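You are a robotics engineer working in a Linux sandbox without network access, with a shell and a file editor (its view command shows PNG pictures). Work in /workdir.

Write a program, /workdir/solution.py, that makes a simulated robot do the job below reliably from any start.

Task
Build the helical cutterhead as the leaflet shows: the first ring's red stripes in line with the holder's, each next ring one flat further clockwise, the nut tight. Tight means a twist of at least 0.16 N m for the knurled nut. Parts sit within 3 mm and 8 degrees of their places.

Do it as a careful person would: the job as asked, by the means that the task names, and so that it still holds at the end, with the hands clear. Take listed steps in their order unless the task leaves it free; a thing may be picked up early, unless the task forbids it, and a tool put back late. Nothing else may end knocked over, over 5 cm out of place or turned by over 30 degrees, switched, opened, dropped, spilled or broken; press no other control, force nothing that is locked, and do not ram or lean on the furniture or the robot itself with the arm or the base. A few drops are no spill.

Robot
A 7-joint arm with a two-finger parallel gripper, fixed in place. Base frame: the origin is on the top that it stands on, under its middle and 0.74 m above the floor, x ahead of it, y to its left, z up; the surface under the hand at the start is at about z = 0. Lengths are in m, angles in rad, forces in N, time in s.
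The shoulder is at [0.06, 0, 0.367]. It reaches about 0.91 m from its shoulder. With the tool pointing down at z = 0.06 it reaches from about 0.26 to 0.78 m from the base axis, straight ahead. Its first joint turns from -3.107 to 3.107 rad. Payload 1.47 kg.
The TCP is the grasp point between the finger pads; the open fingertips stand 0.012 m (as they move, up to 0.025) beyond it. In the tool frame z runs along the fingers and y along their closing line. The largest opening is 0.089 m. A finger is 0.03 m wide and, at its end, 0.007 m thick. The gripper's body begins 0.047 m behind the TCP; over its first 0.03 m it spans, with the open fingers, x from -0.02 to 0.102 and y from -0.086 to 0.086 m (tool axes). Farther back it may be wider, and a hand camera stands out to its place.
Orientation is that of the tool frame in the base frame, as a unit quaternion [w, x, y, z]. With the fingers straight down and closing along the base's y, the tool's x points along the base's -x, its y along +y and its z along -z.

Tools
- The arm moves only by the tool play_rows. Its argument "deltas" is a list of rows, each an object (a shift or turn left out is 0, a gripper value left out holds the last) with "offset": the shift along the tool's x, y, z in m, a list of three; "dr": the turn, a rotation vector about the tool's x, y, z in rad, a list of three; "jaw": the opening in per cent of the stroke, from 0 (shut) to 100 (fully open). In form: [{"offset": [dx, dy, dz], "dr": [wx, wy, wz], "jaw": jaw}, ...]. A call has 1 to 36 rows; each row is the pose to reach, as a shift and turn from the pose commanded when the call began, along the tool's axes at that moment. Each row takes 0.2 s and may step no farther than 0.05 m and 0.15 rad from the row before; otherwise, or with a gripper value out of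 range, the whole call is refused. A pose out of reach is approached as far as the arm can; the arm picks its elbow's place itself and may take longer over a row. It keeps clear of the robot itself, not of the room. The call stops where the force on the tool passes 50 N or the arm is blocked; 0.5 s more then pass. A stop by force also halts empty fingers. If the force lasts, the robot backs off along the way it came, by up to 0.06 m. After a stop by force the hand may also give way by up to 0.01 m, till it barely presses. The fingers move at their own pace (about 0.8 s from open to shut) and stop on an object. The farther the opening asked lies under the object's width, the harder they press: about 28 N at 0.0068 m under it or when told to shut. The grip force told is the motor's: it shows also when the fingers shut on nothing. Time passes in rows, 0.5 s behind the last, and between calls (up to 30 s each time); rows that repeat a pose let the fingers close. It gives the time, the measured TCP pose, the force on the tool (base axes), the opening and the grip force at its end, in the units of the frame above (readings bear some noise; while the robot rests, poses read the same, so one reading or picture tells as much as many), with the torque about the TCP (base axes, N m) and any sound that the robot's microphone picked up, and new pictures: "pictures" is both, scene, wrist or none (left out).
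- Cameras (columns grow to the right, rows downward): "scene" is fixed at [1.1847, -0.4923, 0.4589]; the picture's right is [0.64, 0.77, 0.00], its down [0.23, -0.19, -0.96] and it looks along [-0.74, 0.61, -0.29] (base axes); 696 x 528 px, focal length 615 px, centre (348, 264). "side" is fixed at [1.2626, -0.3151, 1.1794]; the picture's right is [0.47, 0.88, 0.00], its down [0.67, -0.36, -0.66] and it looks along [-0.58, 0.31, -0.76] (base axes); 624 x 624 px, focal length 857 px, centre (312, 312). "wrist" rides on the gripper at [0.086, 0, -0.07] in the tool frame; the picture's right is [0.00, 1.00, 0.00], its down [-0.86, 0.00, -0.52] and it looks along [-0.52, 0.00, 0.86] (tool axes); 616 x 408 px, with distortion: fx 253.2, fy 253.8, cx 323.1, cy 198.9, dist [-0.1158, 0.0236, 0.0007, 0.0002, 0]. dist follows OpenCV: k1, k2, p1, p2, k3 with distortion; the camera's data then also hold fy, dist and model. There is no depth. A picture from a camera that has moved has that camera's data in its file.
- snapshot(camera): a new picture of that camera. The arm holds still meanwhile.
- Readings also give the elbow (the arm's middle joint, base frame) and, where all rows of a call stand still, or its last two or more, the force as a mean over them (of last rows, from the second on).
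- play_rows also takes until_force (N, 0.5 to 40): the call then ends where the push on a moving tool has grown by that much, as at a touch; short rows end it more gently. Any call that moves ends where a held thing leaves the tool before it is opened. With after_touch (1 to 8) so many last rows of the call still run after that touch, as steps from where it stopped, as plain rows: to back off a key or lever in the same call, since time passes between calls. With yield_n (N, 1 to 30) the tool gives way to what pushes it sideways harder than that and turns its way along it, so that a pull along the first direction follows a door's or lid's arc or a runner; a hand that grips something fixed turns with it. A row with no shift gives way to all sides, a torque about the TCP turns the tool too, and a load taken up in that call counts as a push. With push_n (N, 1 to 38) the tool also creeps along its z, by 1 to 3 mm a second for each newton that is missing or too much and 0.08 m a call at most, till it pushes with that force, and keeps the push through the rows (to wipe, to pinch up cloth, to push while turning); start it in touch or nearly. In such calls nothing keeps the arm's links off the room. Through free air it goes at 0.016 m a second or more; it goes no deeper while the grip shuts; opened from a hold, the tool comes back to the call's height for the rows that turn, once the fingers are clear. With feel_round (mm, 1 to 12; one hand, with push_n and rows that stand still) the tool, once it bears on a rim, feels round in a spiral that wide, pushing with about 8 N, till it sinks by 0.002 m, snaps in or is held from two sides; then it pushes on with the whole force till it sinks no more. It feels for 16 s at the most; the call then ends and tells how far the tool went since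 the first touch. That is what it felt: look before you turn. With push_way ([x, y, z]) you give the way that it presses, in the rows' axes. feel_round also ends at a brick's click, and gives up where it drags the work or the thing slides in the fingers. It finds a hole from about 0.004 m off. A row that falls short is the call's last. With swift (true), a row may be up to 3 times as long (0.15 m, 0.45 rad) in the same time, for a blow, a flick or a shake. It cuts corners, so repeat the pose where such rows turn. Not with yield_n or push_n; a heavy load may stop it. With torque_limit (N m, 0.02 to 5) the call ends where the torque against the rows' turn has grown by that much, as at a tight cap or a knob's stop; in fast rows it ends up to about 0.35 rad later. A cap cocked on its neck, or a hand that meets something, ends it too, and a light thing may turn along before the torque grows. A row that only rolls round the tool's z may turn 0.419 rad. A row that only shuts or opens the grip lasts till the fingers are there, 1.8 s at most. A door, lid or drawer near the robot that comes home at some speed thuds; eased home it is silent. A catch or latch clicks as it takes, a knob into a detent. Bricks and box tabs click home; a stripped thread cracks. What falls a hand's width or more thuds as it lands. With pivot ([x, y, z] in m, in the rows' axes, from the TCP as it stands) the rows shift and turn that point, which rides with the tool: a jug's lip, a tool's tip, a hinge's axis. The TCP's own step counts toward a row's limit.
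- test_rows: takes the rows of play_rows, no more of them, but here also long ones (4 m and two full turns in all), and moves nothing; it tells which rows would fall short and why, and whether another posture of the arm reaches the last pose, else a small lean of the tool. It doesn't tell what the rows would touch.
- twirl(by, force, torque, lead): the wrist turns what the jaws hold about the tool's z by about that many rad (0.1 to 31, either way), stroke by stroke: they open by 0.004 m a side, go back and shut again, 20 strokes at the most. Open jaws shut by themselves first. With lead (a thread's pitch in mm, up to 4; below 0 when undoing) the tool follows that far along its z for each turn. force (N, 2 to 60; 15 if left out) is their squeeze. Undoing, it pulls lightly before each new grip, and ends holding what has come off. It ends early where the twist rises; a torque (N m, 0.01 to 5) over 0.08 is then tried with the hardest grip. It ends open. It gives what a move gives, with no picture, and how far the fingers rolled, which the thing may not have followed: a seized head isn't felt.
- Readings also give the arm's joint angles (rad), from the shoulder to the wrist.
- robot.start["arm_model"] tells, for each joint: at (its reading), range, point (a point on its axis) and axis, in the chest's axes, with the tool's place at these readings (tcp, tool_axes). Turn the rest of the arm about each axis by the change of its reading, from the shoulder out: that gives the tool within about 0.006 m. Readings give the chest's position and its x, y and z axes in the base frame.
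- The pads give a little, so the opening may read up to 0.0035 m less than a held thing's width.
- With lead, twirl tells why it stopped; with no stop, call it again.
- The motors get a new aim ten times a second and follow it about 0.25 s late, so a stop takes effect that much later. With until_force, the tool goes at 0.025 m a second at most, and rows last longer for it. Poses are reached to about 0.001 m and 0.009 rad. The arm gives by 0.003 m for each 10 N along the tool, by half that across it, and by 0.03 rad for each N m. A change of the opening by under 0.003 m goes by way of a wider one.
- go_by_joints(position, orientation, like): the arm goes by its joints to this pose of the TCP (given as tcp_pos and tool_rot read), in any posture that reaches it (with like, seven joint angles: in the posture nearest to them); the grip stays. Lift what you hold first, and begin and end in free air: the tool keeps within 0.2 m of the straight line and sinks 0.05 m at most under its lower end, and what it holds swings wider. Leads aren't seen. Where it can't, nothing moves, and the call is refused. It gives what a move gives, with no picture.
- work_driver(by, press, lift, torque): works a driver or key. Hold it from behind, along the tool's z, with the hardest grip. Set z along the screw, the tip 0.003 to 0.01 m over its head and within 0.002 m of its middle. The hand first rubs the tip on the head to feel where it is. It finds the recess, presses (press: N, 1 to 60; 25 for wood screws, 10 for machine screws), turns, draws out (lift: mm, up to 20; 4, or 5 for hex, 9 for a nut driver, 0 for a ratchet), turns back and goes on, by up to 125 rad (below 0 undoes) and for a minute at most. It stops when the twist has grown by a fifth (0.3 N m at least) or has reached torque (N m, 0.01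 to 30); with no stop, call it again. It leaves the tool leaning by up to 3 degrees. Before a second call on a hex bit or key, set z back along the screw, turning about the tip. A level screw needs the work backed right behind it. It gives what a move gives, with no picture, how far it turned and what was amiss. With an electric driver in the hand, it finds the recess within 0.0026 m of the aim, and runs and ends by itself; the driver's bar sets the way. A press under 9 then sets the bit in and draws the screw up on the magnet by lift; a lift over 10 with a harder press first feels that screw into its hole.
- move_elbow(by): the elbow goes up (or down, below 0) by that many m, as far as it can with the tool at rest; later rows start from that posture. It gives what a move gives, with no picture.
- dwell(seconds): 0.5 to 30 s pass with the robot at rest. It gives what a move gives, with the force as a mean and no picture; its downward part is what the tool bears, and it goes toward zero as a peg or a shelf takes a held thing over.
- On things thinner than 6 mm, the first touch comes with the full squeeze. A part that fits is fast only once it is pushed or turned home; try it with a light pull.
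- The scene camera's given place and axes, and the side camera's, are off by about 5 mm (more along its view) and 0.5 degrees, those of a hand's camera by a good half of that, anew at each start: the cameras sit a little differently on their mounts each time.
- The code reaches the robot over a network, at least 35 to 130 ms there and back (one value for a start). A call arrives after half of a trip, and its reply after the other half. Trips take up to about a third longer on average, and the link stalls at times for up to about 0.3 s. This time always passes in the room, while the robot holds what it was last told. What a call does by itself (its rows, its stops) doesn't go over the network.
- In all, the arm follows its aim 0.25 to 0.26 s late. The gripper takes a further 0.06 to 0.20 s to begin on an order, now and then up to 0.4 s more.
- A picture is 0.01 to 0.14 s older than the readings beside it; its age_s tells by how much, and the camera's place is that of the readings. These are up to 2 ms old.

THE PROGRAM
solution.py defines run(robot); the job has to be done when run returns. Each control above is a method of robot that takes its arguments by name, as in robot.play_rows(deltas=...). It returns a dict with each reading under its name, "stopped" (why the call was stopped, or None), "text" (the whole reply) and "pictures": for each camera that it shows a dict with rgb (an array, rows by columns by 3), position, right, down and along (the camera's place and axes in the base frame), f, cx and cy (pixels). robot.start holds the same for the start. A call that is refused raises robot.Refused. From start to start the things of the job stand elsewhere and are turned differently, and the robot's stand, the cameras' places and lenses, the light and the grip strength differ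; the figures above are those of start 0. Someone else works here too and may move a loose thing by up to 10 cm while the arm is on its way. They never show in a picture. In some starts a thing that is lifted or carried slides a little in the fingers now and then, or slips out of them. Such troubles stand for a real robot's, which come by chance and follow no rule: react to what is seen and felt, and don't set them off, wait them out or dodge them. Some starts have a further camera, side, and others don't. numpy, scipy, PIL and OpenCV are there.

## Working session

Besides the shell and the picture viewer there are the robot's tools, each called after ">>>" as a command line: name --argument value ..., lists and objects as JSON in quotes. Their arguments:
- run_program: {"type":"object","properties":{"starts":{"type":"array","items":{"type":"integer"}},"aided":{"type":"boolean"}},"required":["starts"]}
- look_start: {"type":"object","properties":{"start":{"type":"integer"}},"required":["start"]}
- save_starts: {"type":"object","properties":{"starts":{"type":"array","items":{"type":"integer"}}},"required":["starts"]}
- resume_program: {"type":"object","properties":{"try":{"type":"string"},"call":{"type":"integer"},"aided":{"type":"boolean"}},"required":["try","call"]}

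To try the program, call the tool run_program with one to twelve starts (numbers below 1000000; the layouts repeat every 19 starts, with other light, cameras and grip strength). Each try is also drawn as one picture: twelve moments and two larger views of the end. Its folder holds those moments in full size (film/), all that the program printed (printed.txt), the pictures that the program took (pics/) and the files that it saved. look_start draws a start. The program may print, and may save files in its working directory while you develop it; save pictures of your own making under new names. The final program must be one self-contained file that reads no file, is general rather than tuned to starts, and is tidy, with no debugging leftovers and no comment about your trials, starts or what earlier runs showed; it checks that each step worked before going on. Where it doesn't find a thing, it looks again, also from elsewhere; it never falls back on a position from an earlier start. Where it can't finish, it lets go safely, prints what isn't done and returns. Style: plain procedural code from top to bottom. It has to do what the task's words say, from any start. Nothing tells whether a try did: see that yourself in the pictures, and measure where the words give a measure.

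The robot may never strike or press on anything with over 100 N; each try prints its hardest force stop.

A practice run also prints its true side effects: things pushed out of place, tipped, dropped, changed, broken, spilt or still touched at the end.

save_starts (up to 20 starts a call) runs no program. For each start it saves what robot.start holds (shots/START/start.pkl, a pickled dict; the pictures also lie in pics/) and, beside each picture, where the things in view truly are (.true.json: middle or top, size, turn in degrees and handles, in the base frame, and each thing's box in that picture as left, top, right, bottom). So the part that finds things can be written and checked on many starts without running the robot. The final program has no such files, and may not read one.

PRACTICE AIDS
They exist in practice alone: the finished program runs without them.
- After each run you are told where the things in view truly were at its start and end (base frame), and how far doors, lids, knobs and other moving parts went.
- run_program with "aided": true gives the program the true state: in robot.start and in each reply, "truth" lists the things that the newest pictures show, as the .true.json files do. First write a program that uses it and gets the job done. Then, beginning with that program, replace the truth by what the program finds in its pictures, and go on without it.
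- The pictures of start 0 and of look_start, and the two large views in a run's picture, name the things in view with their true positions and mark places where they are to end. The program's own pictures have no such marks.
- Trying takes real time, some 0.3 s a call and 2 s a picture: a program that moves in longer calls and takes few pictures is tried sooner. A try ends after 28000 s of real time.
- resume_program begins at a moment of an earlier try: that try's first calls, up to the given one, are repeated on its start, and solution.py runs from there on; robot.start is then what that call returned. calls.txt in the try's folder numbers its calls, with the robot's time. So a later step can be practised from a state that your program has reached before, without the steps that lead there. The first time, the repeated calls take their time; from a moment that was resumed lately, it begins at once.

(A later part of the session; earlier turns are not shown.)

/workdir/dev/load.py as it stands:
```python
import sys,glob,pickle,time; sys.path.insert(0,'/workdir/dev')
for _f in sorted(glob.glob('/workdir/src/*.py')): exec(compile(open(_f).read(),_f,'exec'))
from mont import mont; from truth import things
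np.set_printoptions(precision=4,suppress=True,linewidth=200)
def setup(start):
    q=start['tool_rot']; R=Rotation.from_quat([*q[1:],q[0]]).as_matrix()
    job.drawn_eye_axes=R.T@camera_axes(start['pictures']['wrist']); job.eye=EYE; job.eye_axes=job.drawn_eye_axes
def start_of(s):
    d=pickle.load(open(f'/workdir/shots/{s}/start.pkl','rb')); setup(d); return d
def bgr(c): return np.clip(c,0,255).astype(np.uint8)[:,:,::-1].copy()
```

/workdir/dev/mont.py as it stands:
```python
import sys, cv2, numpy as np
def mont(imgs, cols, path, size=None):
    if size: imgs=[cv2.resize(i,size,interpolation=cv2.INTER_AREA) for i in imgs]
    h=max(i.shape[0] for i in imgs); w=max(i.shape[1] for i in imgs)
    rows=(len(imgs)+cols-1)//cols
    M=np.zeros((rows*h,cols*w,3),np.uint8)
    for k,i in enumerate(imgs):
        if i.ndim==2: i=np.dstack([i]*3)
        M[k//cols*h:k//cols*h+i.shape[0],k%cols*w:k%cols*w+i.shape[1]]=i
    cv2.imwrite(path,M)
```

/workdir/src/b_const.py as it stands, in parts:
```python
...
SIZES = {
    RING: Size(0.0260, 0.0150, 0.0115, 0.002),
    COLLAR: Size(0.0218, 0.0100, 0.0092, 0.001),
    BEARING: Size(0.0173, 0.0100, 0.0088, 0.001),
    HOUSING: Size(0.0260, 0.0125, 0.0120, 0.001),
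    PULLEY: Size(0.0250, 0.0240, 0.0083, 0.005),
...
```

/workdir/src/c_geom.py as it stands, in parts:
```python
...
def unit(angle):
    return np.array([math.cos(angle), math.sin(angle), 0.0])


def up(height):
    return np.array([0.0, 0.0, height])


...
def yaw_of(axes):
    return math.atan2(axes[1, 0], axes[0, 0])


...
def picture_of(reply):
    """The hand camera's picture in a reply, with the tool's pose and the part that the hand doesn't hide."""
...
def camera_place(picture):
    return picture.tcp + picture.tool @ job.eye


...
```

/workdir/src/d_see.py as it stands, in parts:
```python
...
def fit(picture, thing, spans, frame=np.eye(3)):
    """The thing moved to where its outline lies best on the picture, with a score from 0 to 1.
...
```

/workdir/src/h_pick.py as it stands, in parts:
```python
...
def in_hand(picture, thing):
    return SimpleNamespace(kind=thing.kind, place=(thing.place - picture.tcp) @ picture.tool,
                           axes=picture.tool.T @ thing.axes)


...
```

```bash
cd /workdir; cat runs/007_start0/printed.txt | cut -c1-220
```

```text
[28 56s] bench holder [480.2 190.    0.1] -0.015486990188024184 eye [-0.6 -2.  -5.4] cal (51, np.float64(0.1363901796908649)) leaflet [  1.3 164.2  -0.3] (np.float64(0.18186057847121667), np.float64(0.9124229560464115)) 
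[30 65s] hover cutter ring [520.  292.3   0. ] yaw -138 score 1.00 rel 0.00 lean 0.26 err [ 0.   0.3 -0.5] tilt 0 yaw 0.3
[34 72s] pre cutter ring [519.9 292.8   0. ] yaw -138 score 0.97 rel -1.40 lean 0.00 err [-0.1  0.8 -0.5] tilt 0 yaw -0.1
[38 77s] grip cutter ring [519.  293.2   0. ] yaw -138 score 0.94 rel -1.41 lean 0.00 err [-0.   0.2 -0.5] tilt 0 yaw -0.2
[43 87s] held cutter ring [480.  189.6 207. ] yaw 0 score 0.98 rel 1.14 lean 0.00 err [ 0.  -0.4 -0.5] tilt 0 yaw 0.0
[45 92s] down 6 -0.0003 F [-0.7 -1.7 -0.6] w 0.0520
[49 98s] seat cutter ring [480.2 190.   30.7] yaw -0 score 0.78 rel -0.42 lean 0.00 err [0.2 0.  0.2] tilt 0 yaw -0.3
[52 102s] hover cutter ring [380.4  81.    0. ] yaw 151 score 1.00 rel -0.00 lean 0.26 err [ 0.4 -0.  -0.5] tilt 0 yaw -0.5
[56 108s] pre cutter ring [380.   81.4  -0. ] yaw 150 score 0.97 rel -0.76 lean 0.00 err [ 0.   0.4 -0.5] tilt 0 yaw -0.6
[60 113s] grip cutter ring [379.6  81.7  -0. ] yaw 151 score 0.90 rel -0.77 lean 0.00 err [-0.4  0.7 -0.5] tilt 0 yaw -0.3
   [62 117s] play_rows: stopped in row 10: the held thing left the tool; the commanded pose is now the measured one
   [62] heard: thud
   [62] text: heard: thud
Trying again: stopped in row 10: the held thing left the tool; the commanded pose is now the measured one.
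[62 117s] setback F [-0.2  0.  -1. ] w 0.0005
[70 127s] hover cutter ring [381.4  81.2   0. ] yaw 150 score 1.00 rel -0.00 lean 0.26 err [ 0.4  0.2 -0.5] tilt 0 yaw -0.6
[74 133s] pre cutter ring [381.3  81.6   0. ] yaw 150 score 0.98 rel -0.76 lean 0.00 err [ 0.3  0.6 -0.5] tilt 0 yaw -0.8
[78 138s] grip cutter ring [381.  82.   0.] yaw 151 score 0.90 rel -0.77 lean 0.00 err [-1.   1.  -0.5] tilt 0 yaw 0.5
   [80 143s] play_rows: stopped in row 12: the held thing left the tool; the commanded pose is now the measured one
   [80] heard: thud
   [80] text: heard: thud
Trying again: stopped in row 12: the held thing left the tool; the commanded pose is now the measured one.
[80 143s] setback F [0.  0.7 0.2] w 0.0000
[87 153s] hover cutter ring [402.3  99.3   0. ] yaw 144 score 1.00 rel 0.00 lean 0.26 err [ 0.3  0.3 -0.5] tilt 0 yaw -0.3
[91 162s] pre cutter ring [402.3  99.3   0. ] yaw 144 score 0.99 rel -2.49 lean 0.00 err [ 0.3  0.3 -0.5] tilt 0 yaw -0.2
[95 167s] grip cutter ring [402.7  99.7   0. ] yaw 144 score 0.95 rel -2.48 lean 0.00 err [ 0.7  0.7 -0.5] tilt 0 yaw 0.0
[100 178s] held cutter ring [480.1 190.1 207.2] yaw -60 score 0.96 rel 0.10 lean 0.00 err [-0.9  0.1 -0.3] tilt 0 yaw 0.2
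[102 182s] down 6 0.0073 F [ 0.4 -0.1 -2. ] w 0.0520
[103 183s] down 12 0.0002 F [-0.6 -0.9 -1.7] w 0.0520
[107 190s] seat cutter ring [480.2 190.   45. ] yaw -61 score 0.79 rel -1.47 lean 0.00 err [ 0.2  0.  -0.5] tilt 0 yaw -0.6
[110 195s] hover cutter ring [332.6 167.    0. ] yaw -96 score 1.00 rel -0.00 lean 0.24 err [ 0.6 -0.  -0.5] tilt 0 yaw 0.5
[114 204s] pre cutter ring [332.8 166.8   0. ] yaw -96 score 1.00 rel 2.50 lean 0.00 err [ 0.8 -0.2 -0.5] tilt 0 yaw 0.5
[118 209s] grip cutter ring [333.2 166.6   0. ] yaw -96 score 0.97 rel 2.50 lean 0.00 err [ 1.2 -0.4 -0.5] tilt 0 yaw 0.2
[123 221s] held cutter ring [480.4 189.8 207.1] yaw 60 score 0.84 rel -0.95 lean 0.00 err [-0.7 -0.2 -0.4] tilt 0 yaw 0.2
[125 226s] down 6 0.0062 F [ 0.3 -0.4 -1.7] w 0.0517
[126 227s] down 12 0.0016 F [-2.1  1.2 -0.3] w 0.0517
[130 233s] seat cutter ring [480.2 190.   60.4] yaw -120 score 0.82 rel 0.62 lean 0.00 err [ 0.2  0.  -0.1] tilt 0 yaw 0.5
[132 236s] hover cutter ring [297.8 271.8   0. ] yaw 162 score 1.00 rel 0.00 lean 0.26 err [-0.2 -0.2 -0.5] tilt 0 yaw -0.4
[136 243s] pre cutter ring [297.3 271.8   0. ] yaw 162 score 0.98 rel -1.17 lean 0.00 err [-0.7 -0.2 -0.5] tilt 0 yaw -0.0
[140 249s] grip cutter ring [297. 272.   0.] yaw 162 score 0.93 rel -1.17 lean 0.00 err [-1.   0.  -0.5] tilt 0 yaw -0.4
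[144 256s] held cutter ring [480.3 189.7 208. ] yaw -180 score 0.89 rel -0.42 lean 0.00 err [-0.7 -0.3  0.5] tilt 0 yaw 0.1
[146 261s] down 6 0.0079 F [-0.4 -0.3 -1.7] w 0.0518
[147 262s] down 12 0.0079 F [-0.5 -0.3 -1.1] w 0.0518
   [148 264s] play_rows: stopped in row 2: the force on the tool passed its limit at 50 N (the readings are from after the stop); the commanded pose is now the measured one
[148 264s] feel -0.0013 F [ 2.   2.  -0.8] w 0.0518
[152 268s] seat cutter ring [480.2 190.   75.9] yaw 180 score 0.84 rel -0.42 lean 0.00 err [0.2 0.  0.4] tilt 0 yaw -0.4
[155 273s] hover cutter ring [253.1 190.9   0. ] yaw -177 score 1.00 rel 0.00 lean 0.12 err [ 0.1 -0.1 -0.5] tilt 0 yaw -0.3
[159 279s] pre cutter ring [252.6 190.8   0. ] yaw -177 score 0.99 rel -0.73 lean 0.00 err [-0.4 -0.2 -0.5] tilt 0 yaw -0.4
[163 284s] grip cutter ring [252.3 190.9   0. ] yaw -177 score 0.91 rel -0.74 lean 0.00 err [-0.7 -0.1 -0.5] tilt 0 yaw -0.5
   [165 289s] play_rows: stopped in row 14: the held thing left the tool; the commanded pose is now the measured one
   [165] heard: thud
   [165] text: heard: thud
Trying again: stopped in row 14: the held thing left the tool; the commanded pose is now the measured one.
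[165 289s] setback F [ 0.3 -0.1  0.2] w 0.0000
[172 299s] hover cutter ring [283.5 167.5   0. ] yaw 171 score 1.00 rel -0.00 lean 0.14 err [ 0.5  0.5 -0.5] tilt 0 yaw -0.3
[176 304s] pre cutter ring [283.2 166.8   0. ] yaw 171 score 1.00 rel 0.77 lean 0.00 err [ 0.2 -0.2 -0.5] tilt 0 yaw -0.0
[180 310s] grip cutter ring [283.5 166.    0. ] yaw 171 score 0.98 rel 0.77 lean 0.00 err [-0.5 -1.  -0.5] tilt 0 yaw -0.1
   [182 312s] play_rows: stopped in row 3: the held thing left the tool; the commanded pose is now the measured one
Trying again: stopped in row 3: the held thing left the tool; the commanded pose is now the measured one.
[182 312s] setback F [-0.4 -0.7 -0.8] w 0.0000
[189 321s] hover cutter ring [288.3 167.5   0. ] yaw 170 score 1.00 rel -0.00 lean 0.15 err [ 0.3  0.5 -0.5] tilt 0 yaw 0.2
[193 326s] pre cutter ring [287.9 166.9   0. ] yaw 170 score 1.00 rel 0.77 lean 0.00 err [-0.1 -0.1 -0.5] tilt 0 yaw 0.3
[197 332s] grip cutter ring [287.7 166.1   0. ] yaw 170 score 0.99 rel 0.77 lean 0.00 err [-0.3 -0.9 -0.5] tilt 0 yaw 0.0
[201 339s] held cutter ring [479.9 189.7 207.7] yaw 120 score 0.96 rel 0.10 lean 0.00 err [-0.1 -0.3  0.2] tilt 0 yaw 0.2
[203 343s] down 6 0.0000 F [ 0.8  0.1 -1.7] w 0.0518
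[207 350s] seat cutter ring [480.2 190.   90.3] yaw 120 score 0.79 rel -1.47 lean 0.00 err [ 0.2  0.  -0.2] tilt 0 yaw -0.1
[209 354s] hover cutter ring [229.5 101.6   0. ] yaw 145 score 1.00 rel -0.00 lean 0.00 err [ 0.5  0.6 -0.5] tilt 0 yaw 0.8
[213 360s] pre cutter ring [228.8 100.9  -0. ] yaw 145 score 1.00 rel 0.42 lean 0.00 err [-0.2 -0.1 -0.5] tilt 0 yaw 0.6
[217 365s] grip cutter ring [228.4 100.7  -0. ] yaw 145 score 1.00 rel 0.41 lean 0.00 err [ 0.4 -0.3 -0.5] tilt 0 yaw -0.3
[221 373s] held cutter ring [480.2 190.2 207.3] yaw 60 score 0.86 rel -0.95 lean 0.00 err [-0.9  0.2 -0.2] tilt 0 yaw -0.1
[223 377s] down 6 0.0002 F [-2.4  0.5 -1.1] w 0.0519
[227 384s] seat cutter ring [480.2 190.  106.2] yaw 60 score 0.83 rel 0.62 lean 0.00 err [0.2 0.  0.7] tilt 0 yaw -0.3
[230 388s] hover cutter ring [205.1 288.    0. ] yaw -175 score 1.00 rel 0.00 lean 0.24 err [ 0.1  0.  -0.5] tilt 0 yaw 0.4
[234 393s] pre cutter ring [204.8 287.4   0. ] yaw -175 score 1.00 rel 0.56 lean 0.00 err [-0.2 -0.6 -0.5] tilt 0 yaw 0.4
[238 399s] grip cutter ring [204.8 287.    0. ] yaw -175 score 1.00 rel 0.56 lean 0.00 err [-0.2 -1.  -0.5] tilt 0 yaw 0.4
[242 408s] held cutter ring [480.2 189.7 207.9] yaw -180 score 0.99 rel 1.14 lean 0.00 err [ 0.2 -0.3  0.4] tilt 0 yaw 0.1
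[244 412s] down 6 0.0071 F [-0.5 -0.7 -0.4] w 0.0519
[245 413s] down 12 0.0070 F [-1.2 -0.1  0.3] w 0.0519
   [246 416s] play_rows: stopped in row 2: it sank and bears again, or is held from two sides; the commanded pose is now the measured one
[246 416s] feel -0.0001 F [1.5 0.5 0.6] w 0.0519
[250 423s] seat cutter ring [480.2 190.  120.5] yaw -1 score 0.84 rel -0.42 lean 0.00 err [ 0.2  0.  -0. ] tilt 0 yaw -1.0
[253 428s] hover end collar [376.1 281.3   0. ] yaw 0 score 0.91 rel -0.00 lean 0.26 err [ 0.1 -0.7  0. ] tilt 0
[257 434s] pre end collar [375.6 281.2   0. ] yaw 0 score 0.92 rel -0.55 lean 0.00 err [-0.4 -0.8  0. ] tilt 0
[261 440s] grip end collar [375.8 280.5   0. ] yaw 0 score 0.88 rel -0.55 lean 0.00 err [-0.2 -0.5  0. ] tilt 0
[265 446s] held end collar [479.9 189.7 206.8] yaw 14 score 0.84 rel -0.00 lean 0.00 err [-0.1 -0.3 -0.2] tilt 0
[267 450s] down 6 0.0000 F [-0.7 -0.5  0. ] w 0.0430
[271 454s] seat end collar [480.2 190.  135.3] yaw -0 score 0.68 rel 0.00 lean 0.00 err [0.2 0.  0.3] tilt 0
[273 456s] hover ball bearing [602.3 107.9   0. ] yaw 0 score 1.00 rel -0.00 lean 0.26 err [ 0.3 -0.1  0. ] tilt 0
[277 461s] pre ball bearing [602.2 108.2   0. ] yaw 0 score 0.98 rel -0.02 lean 0.00 err [0.2 0.2 0. ] tilt 0
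[281 466s] grip ball bearing [601.9 107.7   0. ] yaw 0 score 0.94 rel -0.02 lean 0.00 err [-0.1 -0.3  0. ] tilt 0
[285 473s] held ball bearing [480.2 189.9 208.6] yaw 14 score 0.93 rel 0.00 lean 0.00 err [ 0.2 -0.1 -0.4] tilt 0
[287 477s] down 6 -0.0001 F [ 0.5 -0.1  0. ] w 0.0345
[291 481s] seat ball bearing [480.2 190.  144.7] yaw -0 score 0.86 rel 0.00 lean 0.00 err [ 0.2  0.  -0.3] tilt 0
[293 484s] hover bearing housing [468.3  49.6   0. ] yaw 0 score 0.91 rel 0.00 lean 0.26 err [ 0.3 -0.4  0. ] tilt 0
[297 488s] pre bearing housing [467.6  49.8   0. ] yaw 0 score 0.92 rel 0.05 lean 0.00 err [-0.4 -0.2  0. ] tilt 0
[301 494s] grip bearing housing [467.6  49.6   0. ] yaw 0 score 0.91 rel 0.05 lean 0.00 err [-0.4 -0.4  0. ] tilt 0
[305 501s] held bearing housing [480.8 189.9 207.1] yaw 15 score 0.83 rel -0.00 lean 0.00 err [-0.2 -0.1  0.1] tilt 0
[307 505s] down 6 0.0006 F [-0.6 -0.8 -0.4] w 0.0519
[311 509s] seat bearing housing [480.2 190.  145.9] yaw -0 score 0.80 rel 0.00 lean 0.00 err [-0.8  0.   0.9] tilt 0
[313 513s] hover drive pulley [796.4  51.9   0. ] yaw -35 score 0.99 rel -0.00 lean 0.46 err [ 0.4 -0.1  0. ] tilt 0 yaw -0.2
[317 518s] pre drive pulley [795.4  52.1  -0. ] yaw -34 score 0.97 rel 0.00 lean 0.15 err [-0.6  0.1 -0. ] tilt 0 yaw 0.7
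[321 523s] grip drive pulley [796.   51.8   0. ] yaw -35 score 0.89 rel -0.00 lean 0.15 err [-1.  -0.2 -0. ] tilt 0 yaw 0.4
   [322 525s] play_rows: stopped in row 2: the held thing left the tool; the commanded pose is now the measured one
Trying again: stopped in row 2: the held thing left the tool; the commanded pose is now the measured one.
[322 525s] setback F [ 0.5  0.1 -0.1] w 0.0000
[329 534s] hover drive pulley [798.7  52.    0. ] yaw -41 score 0.99 rel -0.00 lean 0.47 err [-0.3 -0.   0. ] tilt 0 yaw -0.5
[333 541s] pre drive pulley [798.   52.1  -0. ] yaw -40 score 0.97 rel 0.00 lean 0.15 err [-1.   0.1 -0. ] tilt 0 yaw 0.1
[337 546s] grip drive pulley [797.8  52.3  -0. ] yaw -40 score 0.89 rel -0.00 lean 0.15 err [-1.2  0.3 -0. ] tilt 0 yaw -0.2
[346 562s] hover drive pulley [671.   49.4   0. ] yaw -40 score 0.99 rel -0.00 lean 0.26 err [0.  0.4 0. ] tilt 0 yaw 0.2
[350 567s] pre drive pulley [670.1  49.4  -0. ] yaw -40 score 0.96 rel -0.08 lean 0.00 err [-0.9  0.4 -0. ] tilt 0 yaw -0.0
[354 572s] grip drive pulley [669.6  49.6  -0. ] yaw -40 score 0.90 rel -0.08 lean 0.00 err [-1.4  0.6 -0. ] tilt 0 yaw -0.2
[358 579s] held drive pulley [480.5 189.9 206.8] yaw -3 score 0.95 rel 0.28 lean 0.00 err [-0.5 -0.  -0.2] tilt 0 yaw 0.5
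[360 582s] down 6 0.0206 F [-0.8 -1.7 -1.4] w 0.0491
[361 584s] down 12 -0.0004 F [-6.6 -5.1  8.7] w 0.0491
[365 588s] seat drive pulley [480.2 190.  155.5] yaw -0 score 0.89 rel 0.33 lean 0.00 err [0.2 0.  0.5] tilt 0 yaw 1.0
[367 591s] hover knurled nut [707.1 159.6   0. ] yaw 0 score 1.00 rel -0.00 lean 0.28 err [ 0.1 -0.4 -0.5] tilt 0
[371 596s] pre knurled nut [706.2 159.6   0. ] yaw 0 score 0.99 rel -0.07 lean 0.00 err [-0.8 -0.4 -0.5] tilt 0
[375 601s] grip knurled nut [705.7 159.5   0. ] yaw 0 score 0.93 rel -0.07 lean 0.00 err [-1.3 -0.5 -0.5] tilt 0
[379 607s] held knurled nut [480.7 190.  207.4] yaw 14 score 0.92 rel 0.00 lean 0.00 err [-1.2  0.  -0.1] tilt 0
[381 610s] down 6 0.0024 F [-0.1 -0.6 -0.2] w 0.0295
[382 610s] down 12 -0.0025 F [-3.3 -0.5  2.8] w 0.0292
[383 672s] twirl strokes: 7 F [-0.9  0.  -0.5] w 0.0449
[384 732s] twirl strokes: 6 F [-0.3  0.7  0.1] w 0.0449
   [385 775s] twirl: the twist at the wrist rose to the torque asked for
[385 775s] twirl stopped: the twist at the wrist rose to the torque asked for F [-0.1 -0.6  0.9] w 0.0449
[388 777s] seat knurled nut [480.2 190.  180. ] yaw -0 score 0.93 rel 0.78 lean 0.00 err [0.2 0.  0.5] tilt 0
The cutterhead is built.
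real 562 s, cpu 17 s, robot 779 s, calls 389
```

View /workdir/runs/007_start0/film.png

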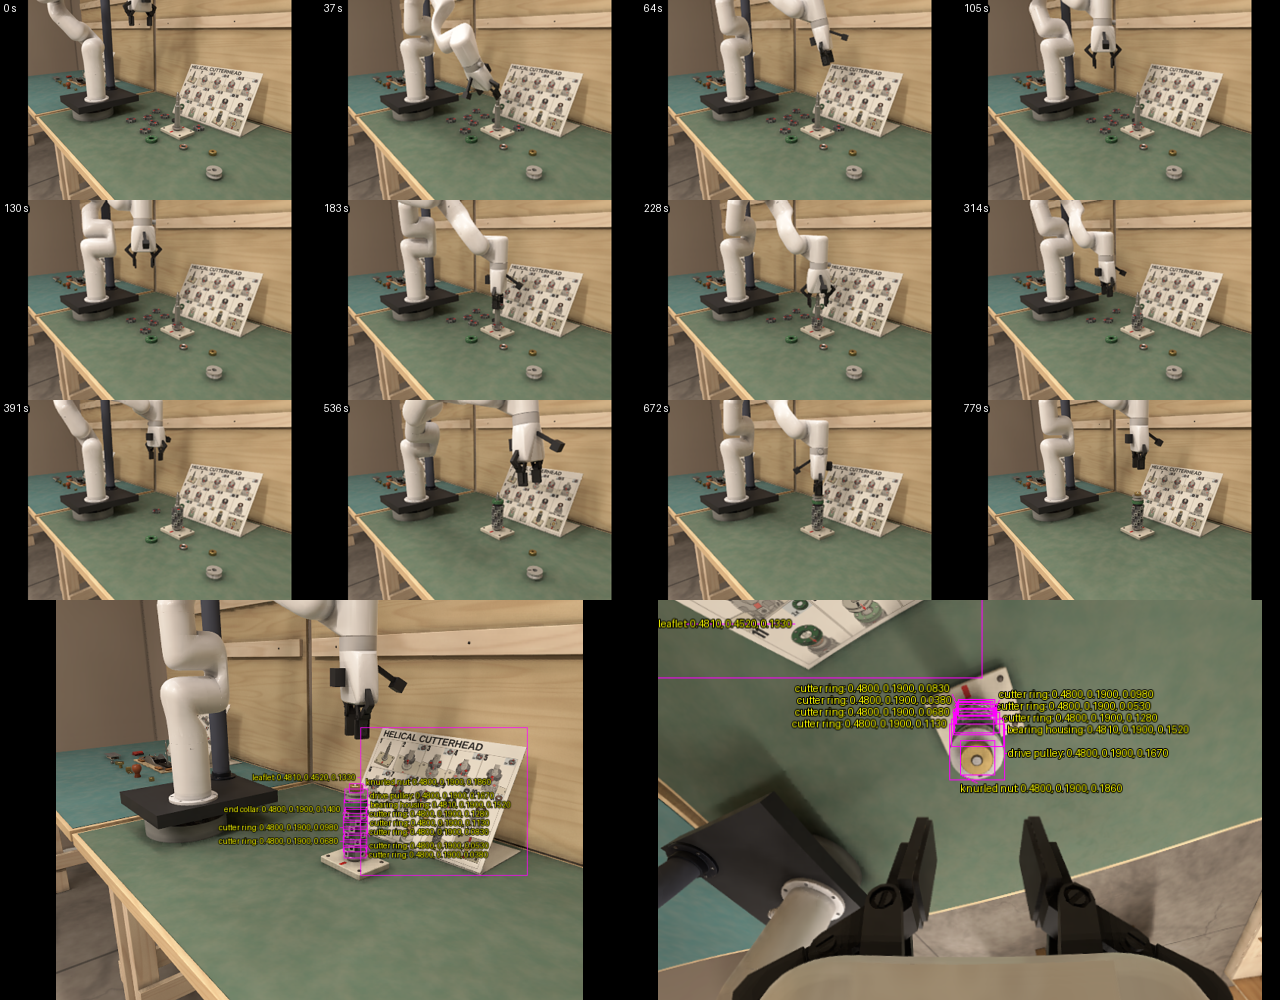

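```bash
cd /workdir; cat > dev/logs.py <<'EOF'
exec(open('/workdir/dev/load.py').read())
import builtins
def load(run):
    state,L=pickle.load(open(glob.glob(f'/workdir/runs/{run}*/log.pkl')[0],'rb'))
    vars(job).update(state)
    for d in L: d['pictures']['wrist']['rgb']=cv2.imdecode(d['pictures']['wrist']['rgb'],1)
    return L
EOF
cat > dev/t3.py <<'EOF'
exec(open('/workdir/dev/logs.py').read())
L=load('007'); ims=[]
for d in L:
    for tag,t in d['tags']:
        if tag in('grip','held'):
            print(d['n'],tag,t.kind,d['grip_width'],d['grasp_force'],d['tcp_pos'],d['force'],d['torque'],d.get('mean force'))
            if d['n'] in (38,60,78,95,163,180,197,321,337): ims.append(cv2.resize(bgr(d['pictures']['wrist']['rgb'])[170:330,200:440],None,fx=2.5,fy=2.5,interpolation=cv2.INTER_CUBIC))
mont(ims,3,'view/a.png')
EOF
python3 dev/t3.py; sed -n 55,66p runs/007_start0/calls.txt; grep -v "^  " runs/005_start0/printed.txt | cut -c1-200 | head -60
```

```text
38 grip cutter ring 0.052 27.4 [0.5195, 0.2924, 0.025] [0.8, 0.8, -0.3] [-0.03, 0.0, 0.02] [-0.69, 0.5, 0.09]
43 held cutter ring 0.052 27.5 [0.4802, 0.1902, 0.232] [-0.5, 0.4, -1.2] [-0.01, -0.02, -0.02] [-0.2, 0.39, -1.49]
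60 grip cutter ring 0.0522 27.8 [0.3796, 0.0816, 0.0245] [0.6, 0.7, -0.3] [-0.01, 0.01, 0.03] [0.16, -0.19, 0.02]
78 grip cutter ring 0.0521 27.8 [0.3812, 0.0818, 0.0238] [0.1, 1.5, -1.0] [-0.04, 0.03, 0.01] [-0.32, -0.01, 0.29]
95 grip cutter ring 0.052 28.1 [0.4021, 0.0991, 0.0242] [0.2, 0.1, 0.4] [-0.02, -0.02, 0.02] [-0.15, 0.29, 0.34]
100 held cutter ring 0.052 27.5 [0.4806, 0.1904, 0.2314] [-0.4, -0.2, -1.3] [0.0, -0.02, 0.03] [-0.01, 0.12, -1.47]
118 grip cutter ring 0.0517 27.5 [0.333, 0.1667, 0.0242] [-0.3, 0.0, 0.7] [0.02, 0.0, -0.01] [0.2, -0.05, 0.32]
123 held cutter ring 0.0517 27.8 [0.4805, 0.1897, 0.2313] [0.0, 0.1, -1.7] [0.01, 0.0, -0.02] [-0.15, -0.25, -1.6]
140 grip cutter ring 0.0518 27.8 [0.2971, 0.2718, 0.0258] [1.0, 0.7, 0.5] [0.01, -0.03, -0.01] [-0.08, 0.2, 0.31]
144 held cutter ring 0.0518 27.8 [0.4804, 0.1897, 0.2338] [-0.6, 0.3, -0.6] [0.01, 0.01, 0.02] [-0.06, -0.11, -1.51]
163 grip cutter ring 0.0519 27.8 [0.2529, 0.1909, 0.0244] [-0.5, 1.2, -0.4] [0.03, -0.05, 0.04] [0.04, -0.01, 0.9]
180 grip cutter ring 0.0521 27.7 [0.2836, 0.1664, 0.0245] [-0.3, -0.3, 0.7] [-0.02, -0.02, 0.02] [-0.2, -0.14, -0.1]
197 grip cutter ring 0.0518 27.6 [0.2879, 0.1664, 0.0244] [-1.3, -1.1, 0.0] [-0.06, -0.01, 0.02] [0.04, -0.11, 0.67]
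201 held cutter ring 0.0518 27.1 [0.4801, 0.1898, 0.2321] [0.6, -0.5, -2.2] [-0.01, -0.03, 0.01] [0.45, 0.21, -1.39]
217 grip cutter ring 0.0519 27.6 [0.2286, 0.101, 0.0244] [0.4, 0.0, 0.0] [-0.03, 0.02, 0.01] [0.02, -0.23, 1.49]
221 held cutter ring 0.0519 28.4 [0.4804, 0.1899, 0.2317] [1.3, -0.5, 0.0] [0.01, 0.01, 0.01] [0.11, -0.07, -1.3]
238 grip cutter ring 0.0519 27.8 [0.205, 0.2872, 0.0248] [-0.1, -0.2, 0.4] [-0.01, 0.02, 0.03] [0.11, -0.08, 0.08]
242 held cutter ring 0.0519 28.0 [0.4804, 0.1899, 0.2327] [-0.1, -0.1, -2.5] [-0.01, 0.02, 0.01] [-0.03, -0.16, -1.58]
261 grip end collar 0.0438 27.7 [0.3751, 0.2807, 0.0238] [-1.1, 0.2, 0.8] [0.09, -0.02, 0.03] [-0.27, -0.07, -0.03]
265 held end collar 0.0438 27.4 [0.4794, 0.1898, 0.2306] [0.3, -0.3, -0.7] [-0.01, -0.02, -0.02] [-0.02, 0.15, -1.02]
281 grip ball bearing 0.0345 28.1 [0.6018, 0.1076, 0.0257] [0.6, -0.3, 1.2] [0.03, -0.01, 0.01] [-0.03, 0.06, 0.27]
285 held ball bearing 0.0345 28.0 [0.4803, 0.1897, 0.2343] [0.4, 0.5, -0.3] [-0.02, 0.0, 0.0] [-0.14, 0.15, -0.11]
301 grip bearing housing 0.0519 28.1 [0.4681, 0.0499, 0.0226] [0.1, -0.8, 0.0] [0.05, -0.01, 0.02] [-0.17, -0.38, 0.24]
305 held bearing housing 0.0519 28.0 [0.4813, 0.19, 0.2297] [0.1, -1.2, -1.3] [0.01, 0.01, -0.01] [0.42, 0.03, -1.12]
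321 grip drive pulley 0.0494 27.4 [0.7953, 0.0518, 0.0293] [0.0, -0.1, -0.6] [0.0, -0.01, 0.01] [0.14, -0.36, -0.25]
337 grip drive pulley 0.0493 27.3 [0.7976, 0.0523, 0.0297] [0.2, 0.1, 0.2] [0.0, -0.01, 0.04] [0.07, -0.19, 0.12]
354 grip drive pulley 0.0497 28.1 [0.6691, 0.0496, 0.0273] [-0.3, 0.5, -0.1] [0.01, 0.02, 0.0] [-0.25, -0.08, 0.08]
358 held drive pulley 0.0491 27.1 [0.4801, 0.1896, 0.2341] [-0.6, 0.2, -0.5] [0.0, 0.01, -0.02] [-0.13, -0.32, -0.47]
375 grip knurled nut 0.0295 28.1 [0.7064, 0.1594, 0.0255] [0.1, 0.6, 0.0] [-0.03, -0.02, 0.02] [-0.21, -0.06, 0.02]
379 held knurled nut 0.0295 27.7 [0.4814, 0.1903, 0.2329] [0.8, -0.6, -0.9] [-0.02, 0.02, 0.01] [0.28, -0.06, -0.75]
55 107.0 s play_rows
56 107.8 s play_rows
57 108.7 s play_rows
58 110.8 s play_rows
59 112.6 s play_rows
60 113.4 s play_rows
61 114.5 s play_rows
62 117.0 s play_rows
63 118.3 s play_rows
64 119.3 s play_rows
65 122.2 s play_rows
66 123.6 s go_by_joints
jgo want [ 0.2868 -0.4067  0.      2.3716 -0.      1.1764  1.8574] got [0.255, -0.403, 0.03, 2.368, 0.01, 1.178, 1.85] None [ 0.0003  0.0006 -0.0002]
0 over (2, array([0. , 0.3, 0.1]), array([-0.0004,  0.0063, -0.0007])) 0.068
grip {'stopped': None, 'time_s': 15.6, 'tcp_pos': [0.3799, 0.0814, 0.0252], 'force': [-0.8, -0.5, 0.3], 'mean force': [-0.01, 0.2, 0.27], 'torque': [-0.01, 0.01, -0.01], 'grip_width': 0.0521, 'grasp_f
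above (2, array([ 0.6, -0.6, -0.1]), array([ 0.   , -0.004,  0.006]))
{'name': 'cutter ring', 'centre': [0.481, 0.189, 0.21], 'size': [0.052, 0.052, 0.015], 'yaw': -1.0, 'tilt': 0, 'foot_top_z': [0.203, 0.218]}
{'stopped': None, 'time_s': 25.5, 'tcp_pos': [0.4796, 0.1905, 0.17], 'force': [-0.9, -0.8, -2.1], 'torque': [-0.02, -0.02, 0.0], 'grip_width': 0.0521, 'grasp_force': 27.6, "joints allow a turn about t
stopped stopped in row 10: the force on the tool changed by as much as was asked; the commanded pose now lies on the row's line, as far along as the tool got
{'stopped': "stopped in row 10: the force on the tool changed by as much as was asked; the commanded pose now lies on the row's line, as far along as the tool got", 'time_s': 28.1, 'tcp_pos': [0.4798,
open {'stopped': None, 'time_s': 30.7, 'tcp_pos': [0.4808, 0.1891, 0.1564], 'force': [0.1, 0.2, -1.4], 'mean force': [0.08, -0.07, -0.19], 'torque': [0.03, 0.0, 0.01], 'grip_width': 0.0624, 'grasp_for
{'name': 'cutter ring', 'centre': [0.48, 0.19, 0.038], 'size': [0.052, 0.052, 0.015], 'yaw': 0.0, 'tilt': 0, 'foot_top_z': [0.03, 0.045]}
1 over (1, array([-0.1, -0.1, -0.1]), array([ 0.0013, -0.0015, -0.0015])) 0.0685
grip {'stopped': None, 'time_s': 42.2, 'tcp_pos': [0.331, 0.1671, 0.0252], 'force': [-0.1, 0.0, -0.2], 'mean force': [-0.09, 0.09, 0.16], 'torque': [0.0, -0.03, -0.01], 'grip_width': 0.0519, 'grasp_fo
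above (2, array([ 0.6,  0.4, -0.1]), array([-0.0042,  0.0047, -0.0017]))
{'name': 'cutter ring', 'centre': [0.48, 0.191, 0.21], 'size': [0.052, 0.052, 0.015], 'yaw': -60.0, 'tilt': 1, 'foot_top_z': [0.202, 0.218]}
{'stopped': None, 'time_s': 52.5, 'tcp_pos': [0.4794, 0.1893, 0.1704], 'force': [-0.6, 0.3, -1.2], 'torque': [-0.02, 0.0, -0.02], 'grip_width': 0.0519, 'grasp_force': 27.6, "joints allow a turn about 
{'stopped': None, 'time_s': 55.3, 'tcp_pos': [0.48, 0.1898, 0.1498], 'force': [-0.3, -2.1, -2.0], 'torque': [-0.05, -0.02, -0.01], 'grip_width': 0.0519, 'grasp_force': 27.9, "joints allow a turn about
open {'stopped': None, 'time_s': 57.3, 'tcp_pos': [0.4803, 0.1897, 0.1507], 'force': [0.5, 0.4, 0.7], 'mean force': [-0.09, -0.28, -0.22], 'torque': [-0.01, 0.01, 0.0], 'grip_width': 0.0624, 'grasp_fo
{'name': 'cutter ring', 'centre': [0.48, 0.19, 0.053], 'size': [0.052, 0.052, 0.015], 'yaw': -60.0, 'tilt': 0, 'foot_top_z': [0.045, 0.06]}
2 over (2, array([-0.2, -0.4,  0.4]), array([ 0.0072, -0.0008, -0.0072])) 0.0682
grip {'stopped': None, 'time_s': 70.9, 'tcp_pos': [0.2294, 0.1006, 0.0264], 'force': [0.9, 1.3, 0.4], 'mean force': [-0.13, -0.3, 1.17], 'torque': [0.0, -0.02, -0.04], 'grip_width': 0.0523, 'grasp_for
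above (2, array([ 0.5, -0.5,  0.8]), array([ 0.0014, -0.0024, -0.0016]))
{'name': 'cutter ring', 'centre': [0.48, 0.19, 0.207], 'size': [0.052, 0.052, 0.015], 'yaw': 60.0, 'tilt': 0, 'foot_top_z': [0.2, 0.215]}
{'stopped': None, 'time_s': 82.4, 'tcp_pos': [0.4796, 0.1895, 0.1695], 'force': [0.3, -0.2, -1.3], 'torque': [0.04, -0.01, -0.01], 'grip_width': 0.0523, 'grasp_force': 28.0, "joints allow a turn about
stopped stopped in row 11: the force on the tool changed by as much as was asked; the commanded pose now lies on the row's line, as far along as the tool got
{'stopped': "stopped in row 11: the force on the tool changed by as much as was asked; the commanded pose now lies on the row's line, as far along as the tool got", 'time_s': 85.3, 'tcp_pos': [0.4802,
open {'stopped': None, 'time_s': 86.9, 'tcp_pos': [0.4801, 0.1901, 0.1513], 'force': [-0.7, 0.8, 0.3], 'mean force': [0.03, 0.02, -0.2], 'torque': [-0.02, 0.01, 0.01], 'grip_width': 0.0623, 'grasp_for
{'name': 'cutter ring', 'centre': [0.48, 0.19, 0.068], 'size': [0.052, 0.052, 0.015], 'yaw': 60.0, 'tilt': 0, 'foot_top_z': [0.06, 0.075]}
3 over (2, array([ 0. ,  0.5, -0.1]), array([-0.0045,  0.0004, -0.0035])) 0.0685
grip {'stopped': None, 'time_s': 98.7, 'tcp_pos': [0.5193, 0.2919, 0.0255], 'force': [0.0, -0.3, -0.4], 'mean force': [0.04, -0.09, -0.04], 'torque': [-0.01, -0.04, 0.02], 'grip_width': 0.0521, 'grasp
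above (2, array([-0.3, -0.4,  0. ]), array([ 0.002, -0.   , -0.   ]))
{'name': 'cutter ring', 'centre': [0.48, 0.19, 0.208], 'size': [0.052, 0.052, 0.015], 'yaw': -180.0, 'tilt': 0, 'foot_top_z': [0.2, 0.215]}
{'stopped': None, 'time_s': 109.0, 'tcp_pos': [0.48, 0.1892, 0.1696], 'force': [-0.1, -0.4, -0.8], 'torque': [0.01, 0.0, 0.01], 'grip_width': 0.0521, 'grasp_force': 28.2, "joints allow a turn about th
stopped stopped in row 8: the force on the tool changed by as much as was asked; the commanded pose now lies on the row's line, as far along as the tool got
{'stopped': "stopped in row 8: the force on the tool changed by as much as was asked; the commanded pose now lies on the row's line, as far along as the tool got", 'time_s': 111.2, 'tcp_pos': [0.4806,
open {'stopped': None, 'time_s': 113.0, 'tcp_pos': [0.4806, 0.1898, 0.1593], 'force': [-0.4, 0.1, 0.1], 'mean force': [0.04, -0.09, -0.2], 'torque': [-0.04, 0.0, 0.04], 'grip_width': 0.0626, 'grasp_fo
{'name': 'cutter ring', 'centre': [0.48, 0.19, 0.083], 'size': [0.052, 0.052, 0.015], 'yaw': -180.0, 'tilt': 0, 'foot_top_z': [0.075, 0.09]}
4 over (2, array([0.5, 0.4, 0. ]), array([ 0.0001, -0.002 ,  0.0044])) 0.0687
grip {'stopped': None, 'time_s': 124.3, 'tcp_pos': [0.2532, 0.1906, 0.0269], 'force': [-0.5, 0.0, 0.5], 'mean force': [0.0, 0.13, 0.36], 'torque': [0.01, 0.01, -0.02], 'grip_width': 0.0519, 'grasp_for
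above (2, array([0.3, 0.1, 0.3]), array([ 0.0065,  0.0032, -0.0017]))
{'name': 'cutter ring', 'centre': [0.48, 0.19, 0.209], 'size': [0.052, 0.052, 0.015], 'yaw': -60.0, 'tilt': 0, 'foot_top_z': [0.201, 0.216]}
{'stopped': None, 'time_s': 135.3, 'tcp_pos': [0.4798, 0.1896, 0.1688], 'force': [0.0, 1.2, -2.6], 'torque': [-0.04, -0.02, 0.0], 'grip_width': 0.0519, 'grasp_force': 27.3, "joints allow a turn about 
stopped stopped in row 8: the force on the tool changed by as much as was asked; the commanded pose now lies on the row's line, as far along as the tool got
{'stopped': "stopped in row 8: the force on the tool changed by as much as was asked; the commanded pose now lies on the row's line, as far along as the tool got", 'time_s': 137.4, 'tcp_pos': [0.4798,
open {'stopped': None, 'time_s': 139.1, 'tcp_pos': [0.4799, 0.1902, 0.1582], 'force': [-0.6, 0.4, -0.3], 'mean force': [0.03, 0.13, -0.21], 'torque': [-0.03, 0.0, -0.01], 'grip_width': 0.0623, 'grasp_
{'name': 'cutter ring', 'centre': [0.48, 0.19, 0.098], 'size': [0.052, 0.052, 0.015], 'yaw': -60.0, 'tilt': 0, 'foot_top_z': [0.09, 0.105]}
5 over (2, array([ 0. ,  0.1, -0.1]), array([-0.0015,  0.0014, -0.0075])) 0.0684
grip {'stopped': None, 'time_s': 150.8, 'tcp_pos': [0.2049, 0.288, 0.0261], 'force': [-0.3, 0.7, 0.5], 'mean force': [-0.03, 0.0, 0.28], 'torque': [0.01, -0.04, 0.01], 'grip_width': 0.0519, 'grasp_for
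above (2, array([0. , 0.2, 0.4]), array([-0.0019,  0.0005,  0.0047]))
{'name': 'cutter ring', 'centre': [0.48, 0.19, 0.205], 'size': [0.052, 0.052, 0.015], 'yaw': 60.0, 'tilt': 0, 'foot_top_z': [0.197, 0.212]}
{'stopped': None, 'time_s': 161.5, 'tcp_pos': [0.4792, 0.1908, 0.17], 'force': [-1.0, -0.9, -1.5], 'torque': [-0.02, 0.02, 0.0], 'grip_width': 0.0519, 'grasp_force': 27.6, "joints allow a turn about t
{'stopped': None, 'time_s': 164.3, 'tcp_pos': [0.4799, 0.1897, 0.1509], 'force': [-1.4, 2.0, -1.5], 'torque': [0.02, 0.06, 0.01], 'grip_width': 0.0519, 'grasp_force': 27.5, "joints allow a turn about 
open {'stopped': None, 'time_s': 166.0, 'tcp_pos': [0.4809, 0.1892, 0.1512], 'force': [-0.2, 0.2, 0.1], 'mean force': [-0.44, 0.3, -0.26], 'torque': [0.0, -0.04, -0.01], 'grip_width': 0.0624, 'grasp_f
{'name': 'cutter ring', 'centre': [0.48, 0.19, 0.113], 'size': [0.052, 0.052, 0.015], 'yaw': 59.0, 'tilt': 0, 'foot_top_z': [0.105, 0.12]}
6 over (2, array([0. , 0.1, 0.1]), array([-0.0004, -0.0028,  0.0068])) 0.0683
grip {'stopped': None, 'time_s': 178.2, 'tcp_pos': [0.2978, 0.2717, 0.0264], 'force': [0.0, -0.3, -0.2], 'mean force': [-0.09, 0.03, 0.15], 'torque': [-0.05, 0.03, -0.01], 'grip_width': 0.0522, 'grasp
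above (2, array([-100.3,   47.5,   25.2]), array([ 0.0031, -0.0031, -1.5708]))
{'name': 'cutter ring', 'centre': [0.38, 0.237, 0.234], 'size': [0.052, 0.052, 0.015], 'yaw': 90.0, 'tilt': 0, 'foot_top_z': [0.227, 0.242]}
{'stopped': None, 'time_s': 186.4, 'tcp_pos': [0.3797, 0.2375, 0.2532], 'force': [-0.5, 0.2, -1.4], 'torque': [-0.02, 0.02, -0.01], 'grip_width': 0.0522, 'grasp_force': 27.9, 'out of reach, approached
Traceback (most recent call last):
RecursionError: maximum recursion depth exceeded
```

View /workdir/view/a.png

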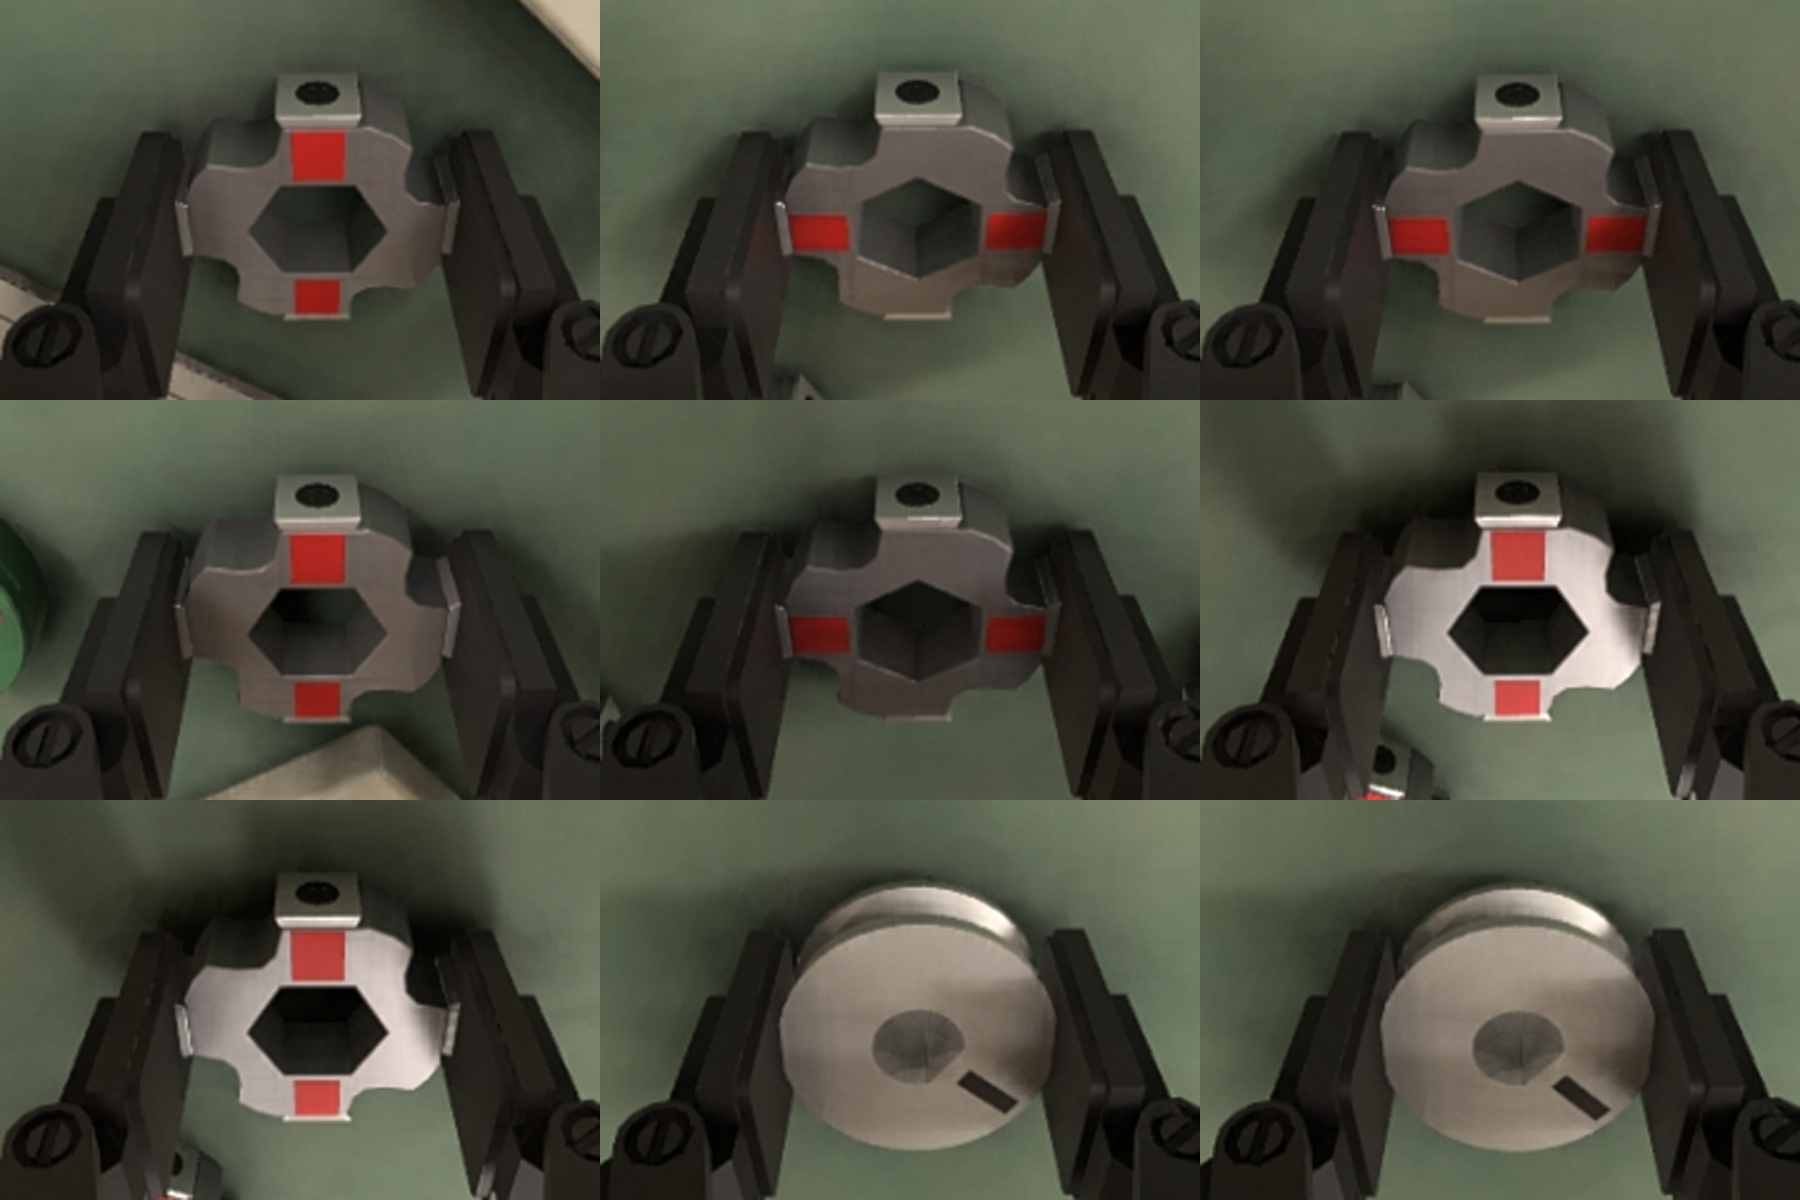

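```bash
cd /workdir; cat > dev/t4.py <<'EOF'
exec(open('/workdir/dev/logs.py').read())
np.set_printoptions(precision=2,suppress=True,linewidth=200)
for run in sys.argv[1:]:
  L=load(run); seq=[]
  for d in L:
    for tag,t in d['tags']:
        p=picture_of(d)
        if tag=='hover': seq=[]
        if tag in('hover','pre','grip'): seq.append((p,t))
        if tag=='grip' and len(seq)==3:
            h=SIZES[t.kind].height; e=unit(yaw_of(p.tool)); out=[]
            for q,u in seq:
                c=camera_place(q); top=u.place+up(h); out.append(((top-t.place)@e*1000,(c-top)@e/(c-top)[2]))
            out=np.array(out); k=np.polyfit(out[:,1],out[:,0],1)
            f=[fit(q,u,[0.003,0.003,0.003,0,0,0]).place[2]*1000 for q,u in seq[1:]]
            print(d['n'],t.kind,out[:,0],out[:,1],'dz %.2f'%-k[0],'free z',np.array(f),'side',np.array([(u.place-t.place)@unit(yaw_of(p.tool)+math.pi/2)*1000 for q,u in seq]),'inhand',in_hand(p,t).place*1000)
        if tag=='held': print('      held',in_hand(p,t).place*1000)
EOF
python3 dev/t4.py 007
```

```text
38 cutter ring [1.36 0.86 0.  ] [-0.    0.65  1.01] dz 1.28 free z [-1.44 -0.81] side [0.21 0.4  0.  ] inhand [-0.97 -0.1  25.  ]
      held [-0.68 -0.14 25.  ]
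60 cutter ring [1.09 0.58 0.  ] [0.   0.67 1.01] dz 1.05 free z [-0.5  -0.13] side [-0.24 -0.1   0.  ] inhand [-0.09 -0.08 24.5 ]
78 cutter ring [0.84 0.46 0.  ] [0.   0.66 1.01] dz 0.80 free z [-0.12 -0.25] side [-0.51 -0.22  0.  ] inhand [-0.42 -0.14 23.8 ]
95 cutter ring [0.55 0.55 0.  ] [-0.01  0.66  1.02] dz 0.47 free z [-0.81 -0.69] side [-0.12 -0.12  0.  ] inhand [-0.85 -0.05 24.2 ]
      held [-0.59 -0.   24.2 ]
118 cutter ring [0.6 0.4 0. ] [-0.03  0.66  1.02] dz 0.54 free z [-1.  -0.5] side [-0.38 -0.21  0.  ] inhand [-0.11 -0.18 24.2 ]
      held [-0.18 -0.04 24.2 ]
140 cutter ring [0.8  0.37 0.  ] [0.   0.65 0.99] dz 0.80 free z [0. 0.] side [ 0.02 -0.06  0.  ] inhand [-0.24 -0.16 25.8 ]
      held [-0.08  0.01 25.8 ]
163 cutter ring [0.83 0.33 0.  ] [0.14 0.66 1.01] dz 0.96 free z [ 0.   -0.31] side [-0.06 -0.1   0.  ] inhand [-0.69 -0.05 24.4 ]
180 cutter ring [1.53 0.73 0.  ] [0.12 0.66 1.01] dz 1.70 free z [-0.25  0.  ] side [0.2  0.45 0.  ] inhand [-0.4 -0.1 24.5]
197 cutter ring [1.46 0.78 0.  ] [0.12 0.66 1.01] dz 1.61 free z [-0.94 -0.31] side [-0.38 -0.12  0.  ] inhand [-0.37 -0.11 24.4 ]
      held [-0.28 -0.01 24.4 ]
217 cutter ring [1.37 0.41 0.  ] [0.38 0.66 1.01] dz 2.17 free z [-0.81 -0.13] side [-0.38 -0.22  0.  ] inhand [-0.46 -0.03 24.4 ]
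      held [-0.48 -0.07 24.4 ]
238 cutter ring [1.01 0.42 0.  ] [0.03 0.66 1.  ] dz 1.02 free z [-0.12 -0.12] side [-0.37  0.    0.  ] inhand [-0.23 -0.16 24.8 ]
      held [-0.19 -0.16 24.8 ]
261 end collar [ 0.41 -0.04  0.  ] [0.   0.64 0.95] dz 0.48 free z [-1.25 -0.25] side [0.77 0.73 0.  ] inhand [ 0.65  0.32 23.8 ]
      held [ 0.35  0.28 23.8 ]
281 ball bearing [0.39 0.32 0.  ] [0.01 0.61 0.93] dz 0.39 free z [-0.25 -1.37] side [0.08 0.41 0.  ] inhand [ 0.02 -0.06 25.7 ]
      held [-0.09 -0.11 25.7 ]
301 bearing housing [0.75 0.04 0.  ] [0.01 0.65 1.  ] dz 0.80 free z [0.   0.25] side [-0.07  0.25  0.  ] inhand [-0.72  0.25 22.6 ]
      held [-0.62 -0.07 22.6 ]
321 drive pulley [ 0.36 -0.56  0.  ] [-0.24  0.54  0.79] dz 0.55 free z [1.31 0.84] side [0.08 0.33 0.  ] inhand [-3.62  0.09 29.08]
337 drive pulley [0.91 0.23 0.  ] [-0.24  0.54  0.78] dz 0.89 free z [1.   0.72] side [-0.38 -0.27  0.  ] inhand [-4.38  0.03 29.38]
354 drive pulley [1.37 0.5  0.  ] [0.   0.7  1.08] dz 1.28 free z [0.81 0.91] side [-0.16 -0.21  0.  ] inhand [ 0.49  0.06 27.3 ]
      held [ 0.51 -0.04 27.3 ]
375 knurled nut [1.37 0.51 0.  ] [-0.01  0.65  0.97] dz 1.38 free z [-2.56 -2.25] side [-0.16 -0.01  0.  ] inhand [-0.75 -0.19 25.5 ]
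      held [-0.75 -0.   25.5 ]
```

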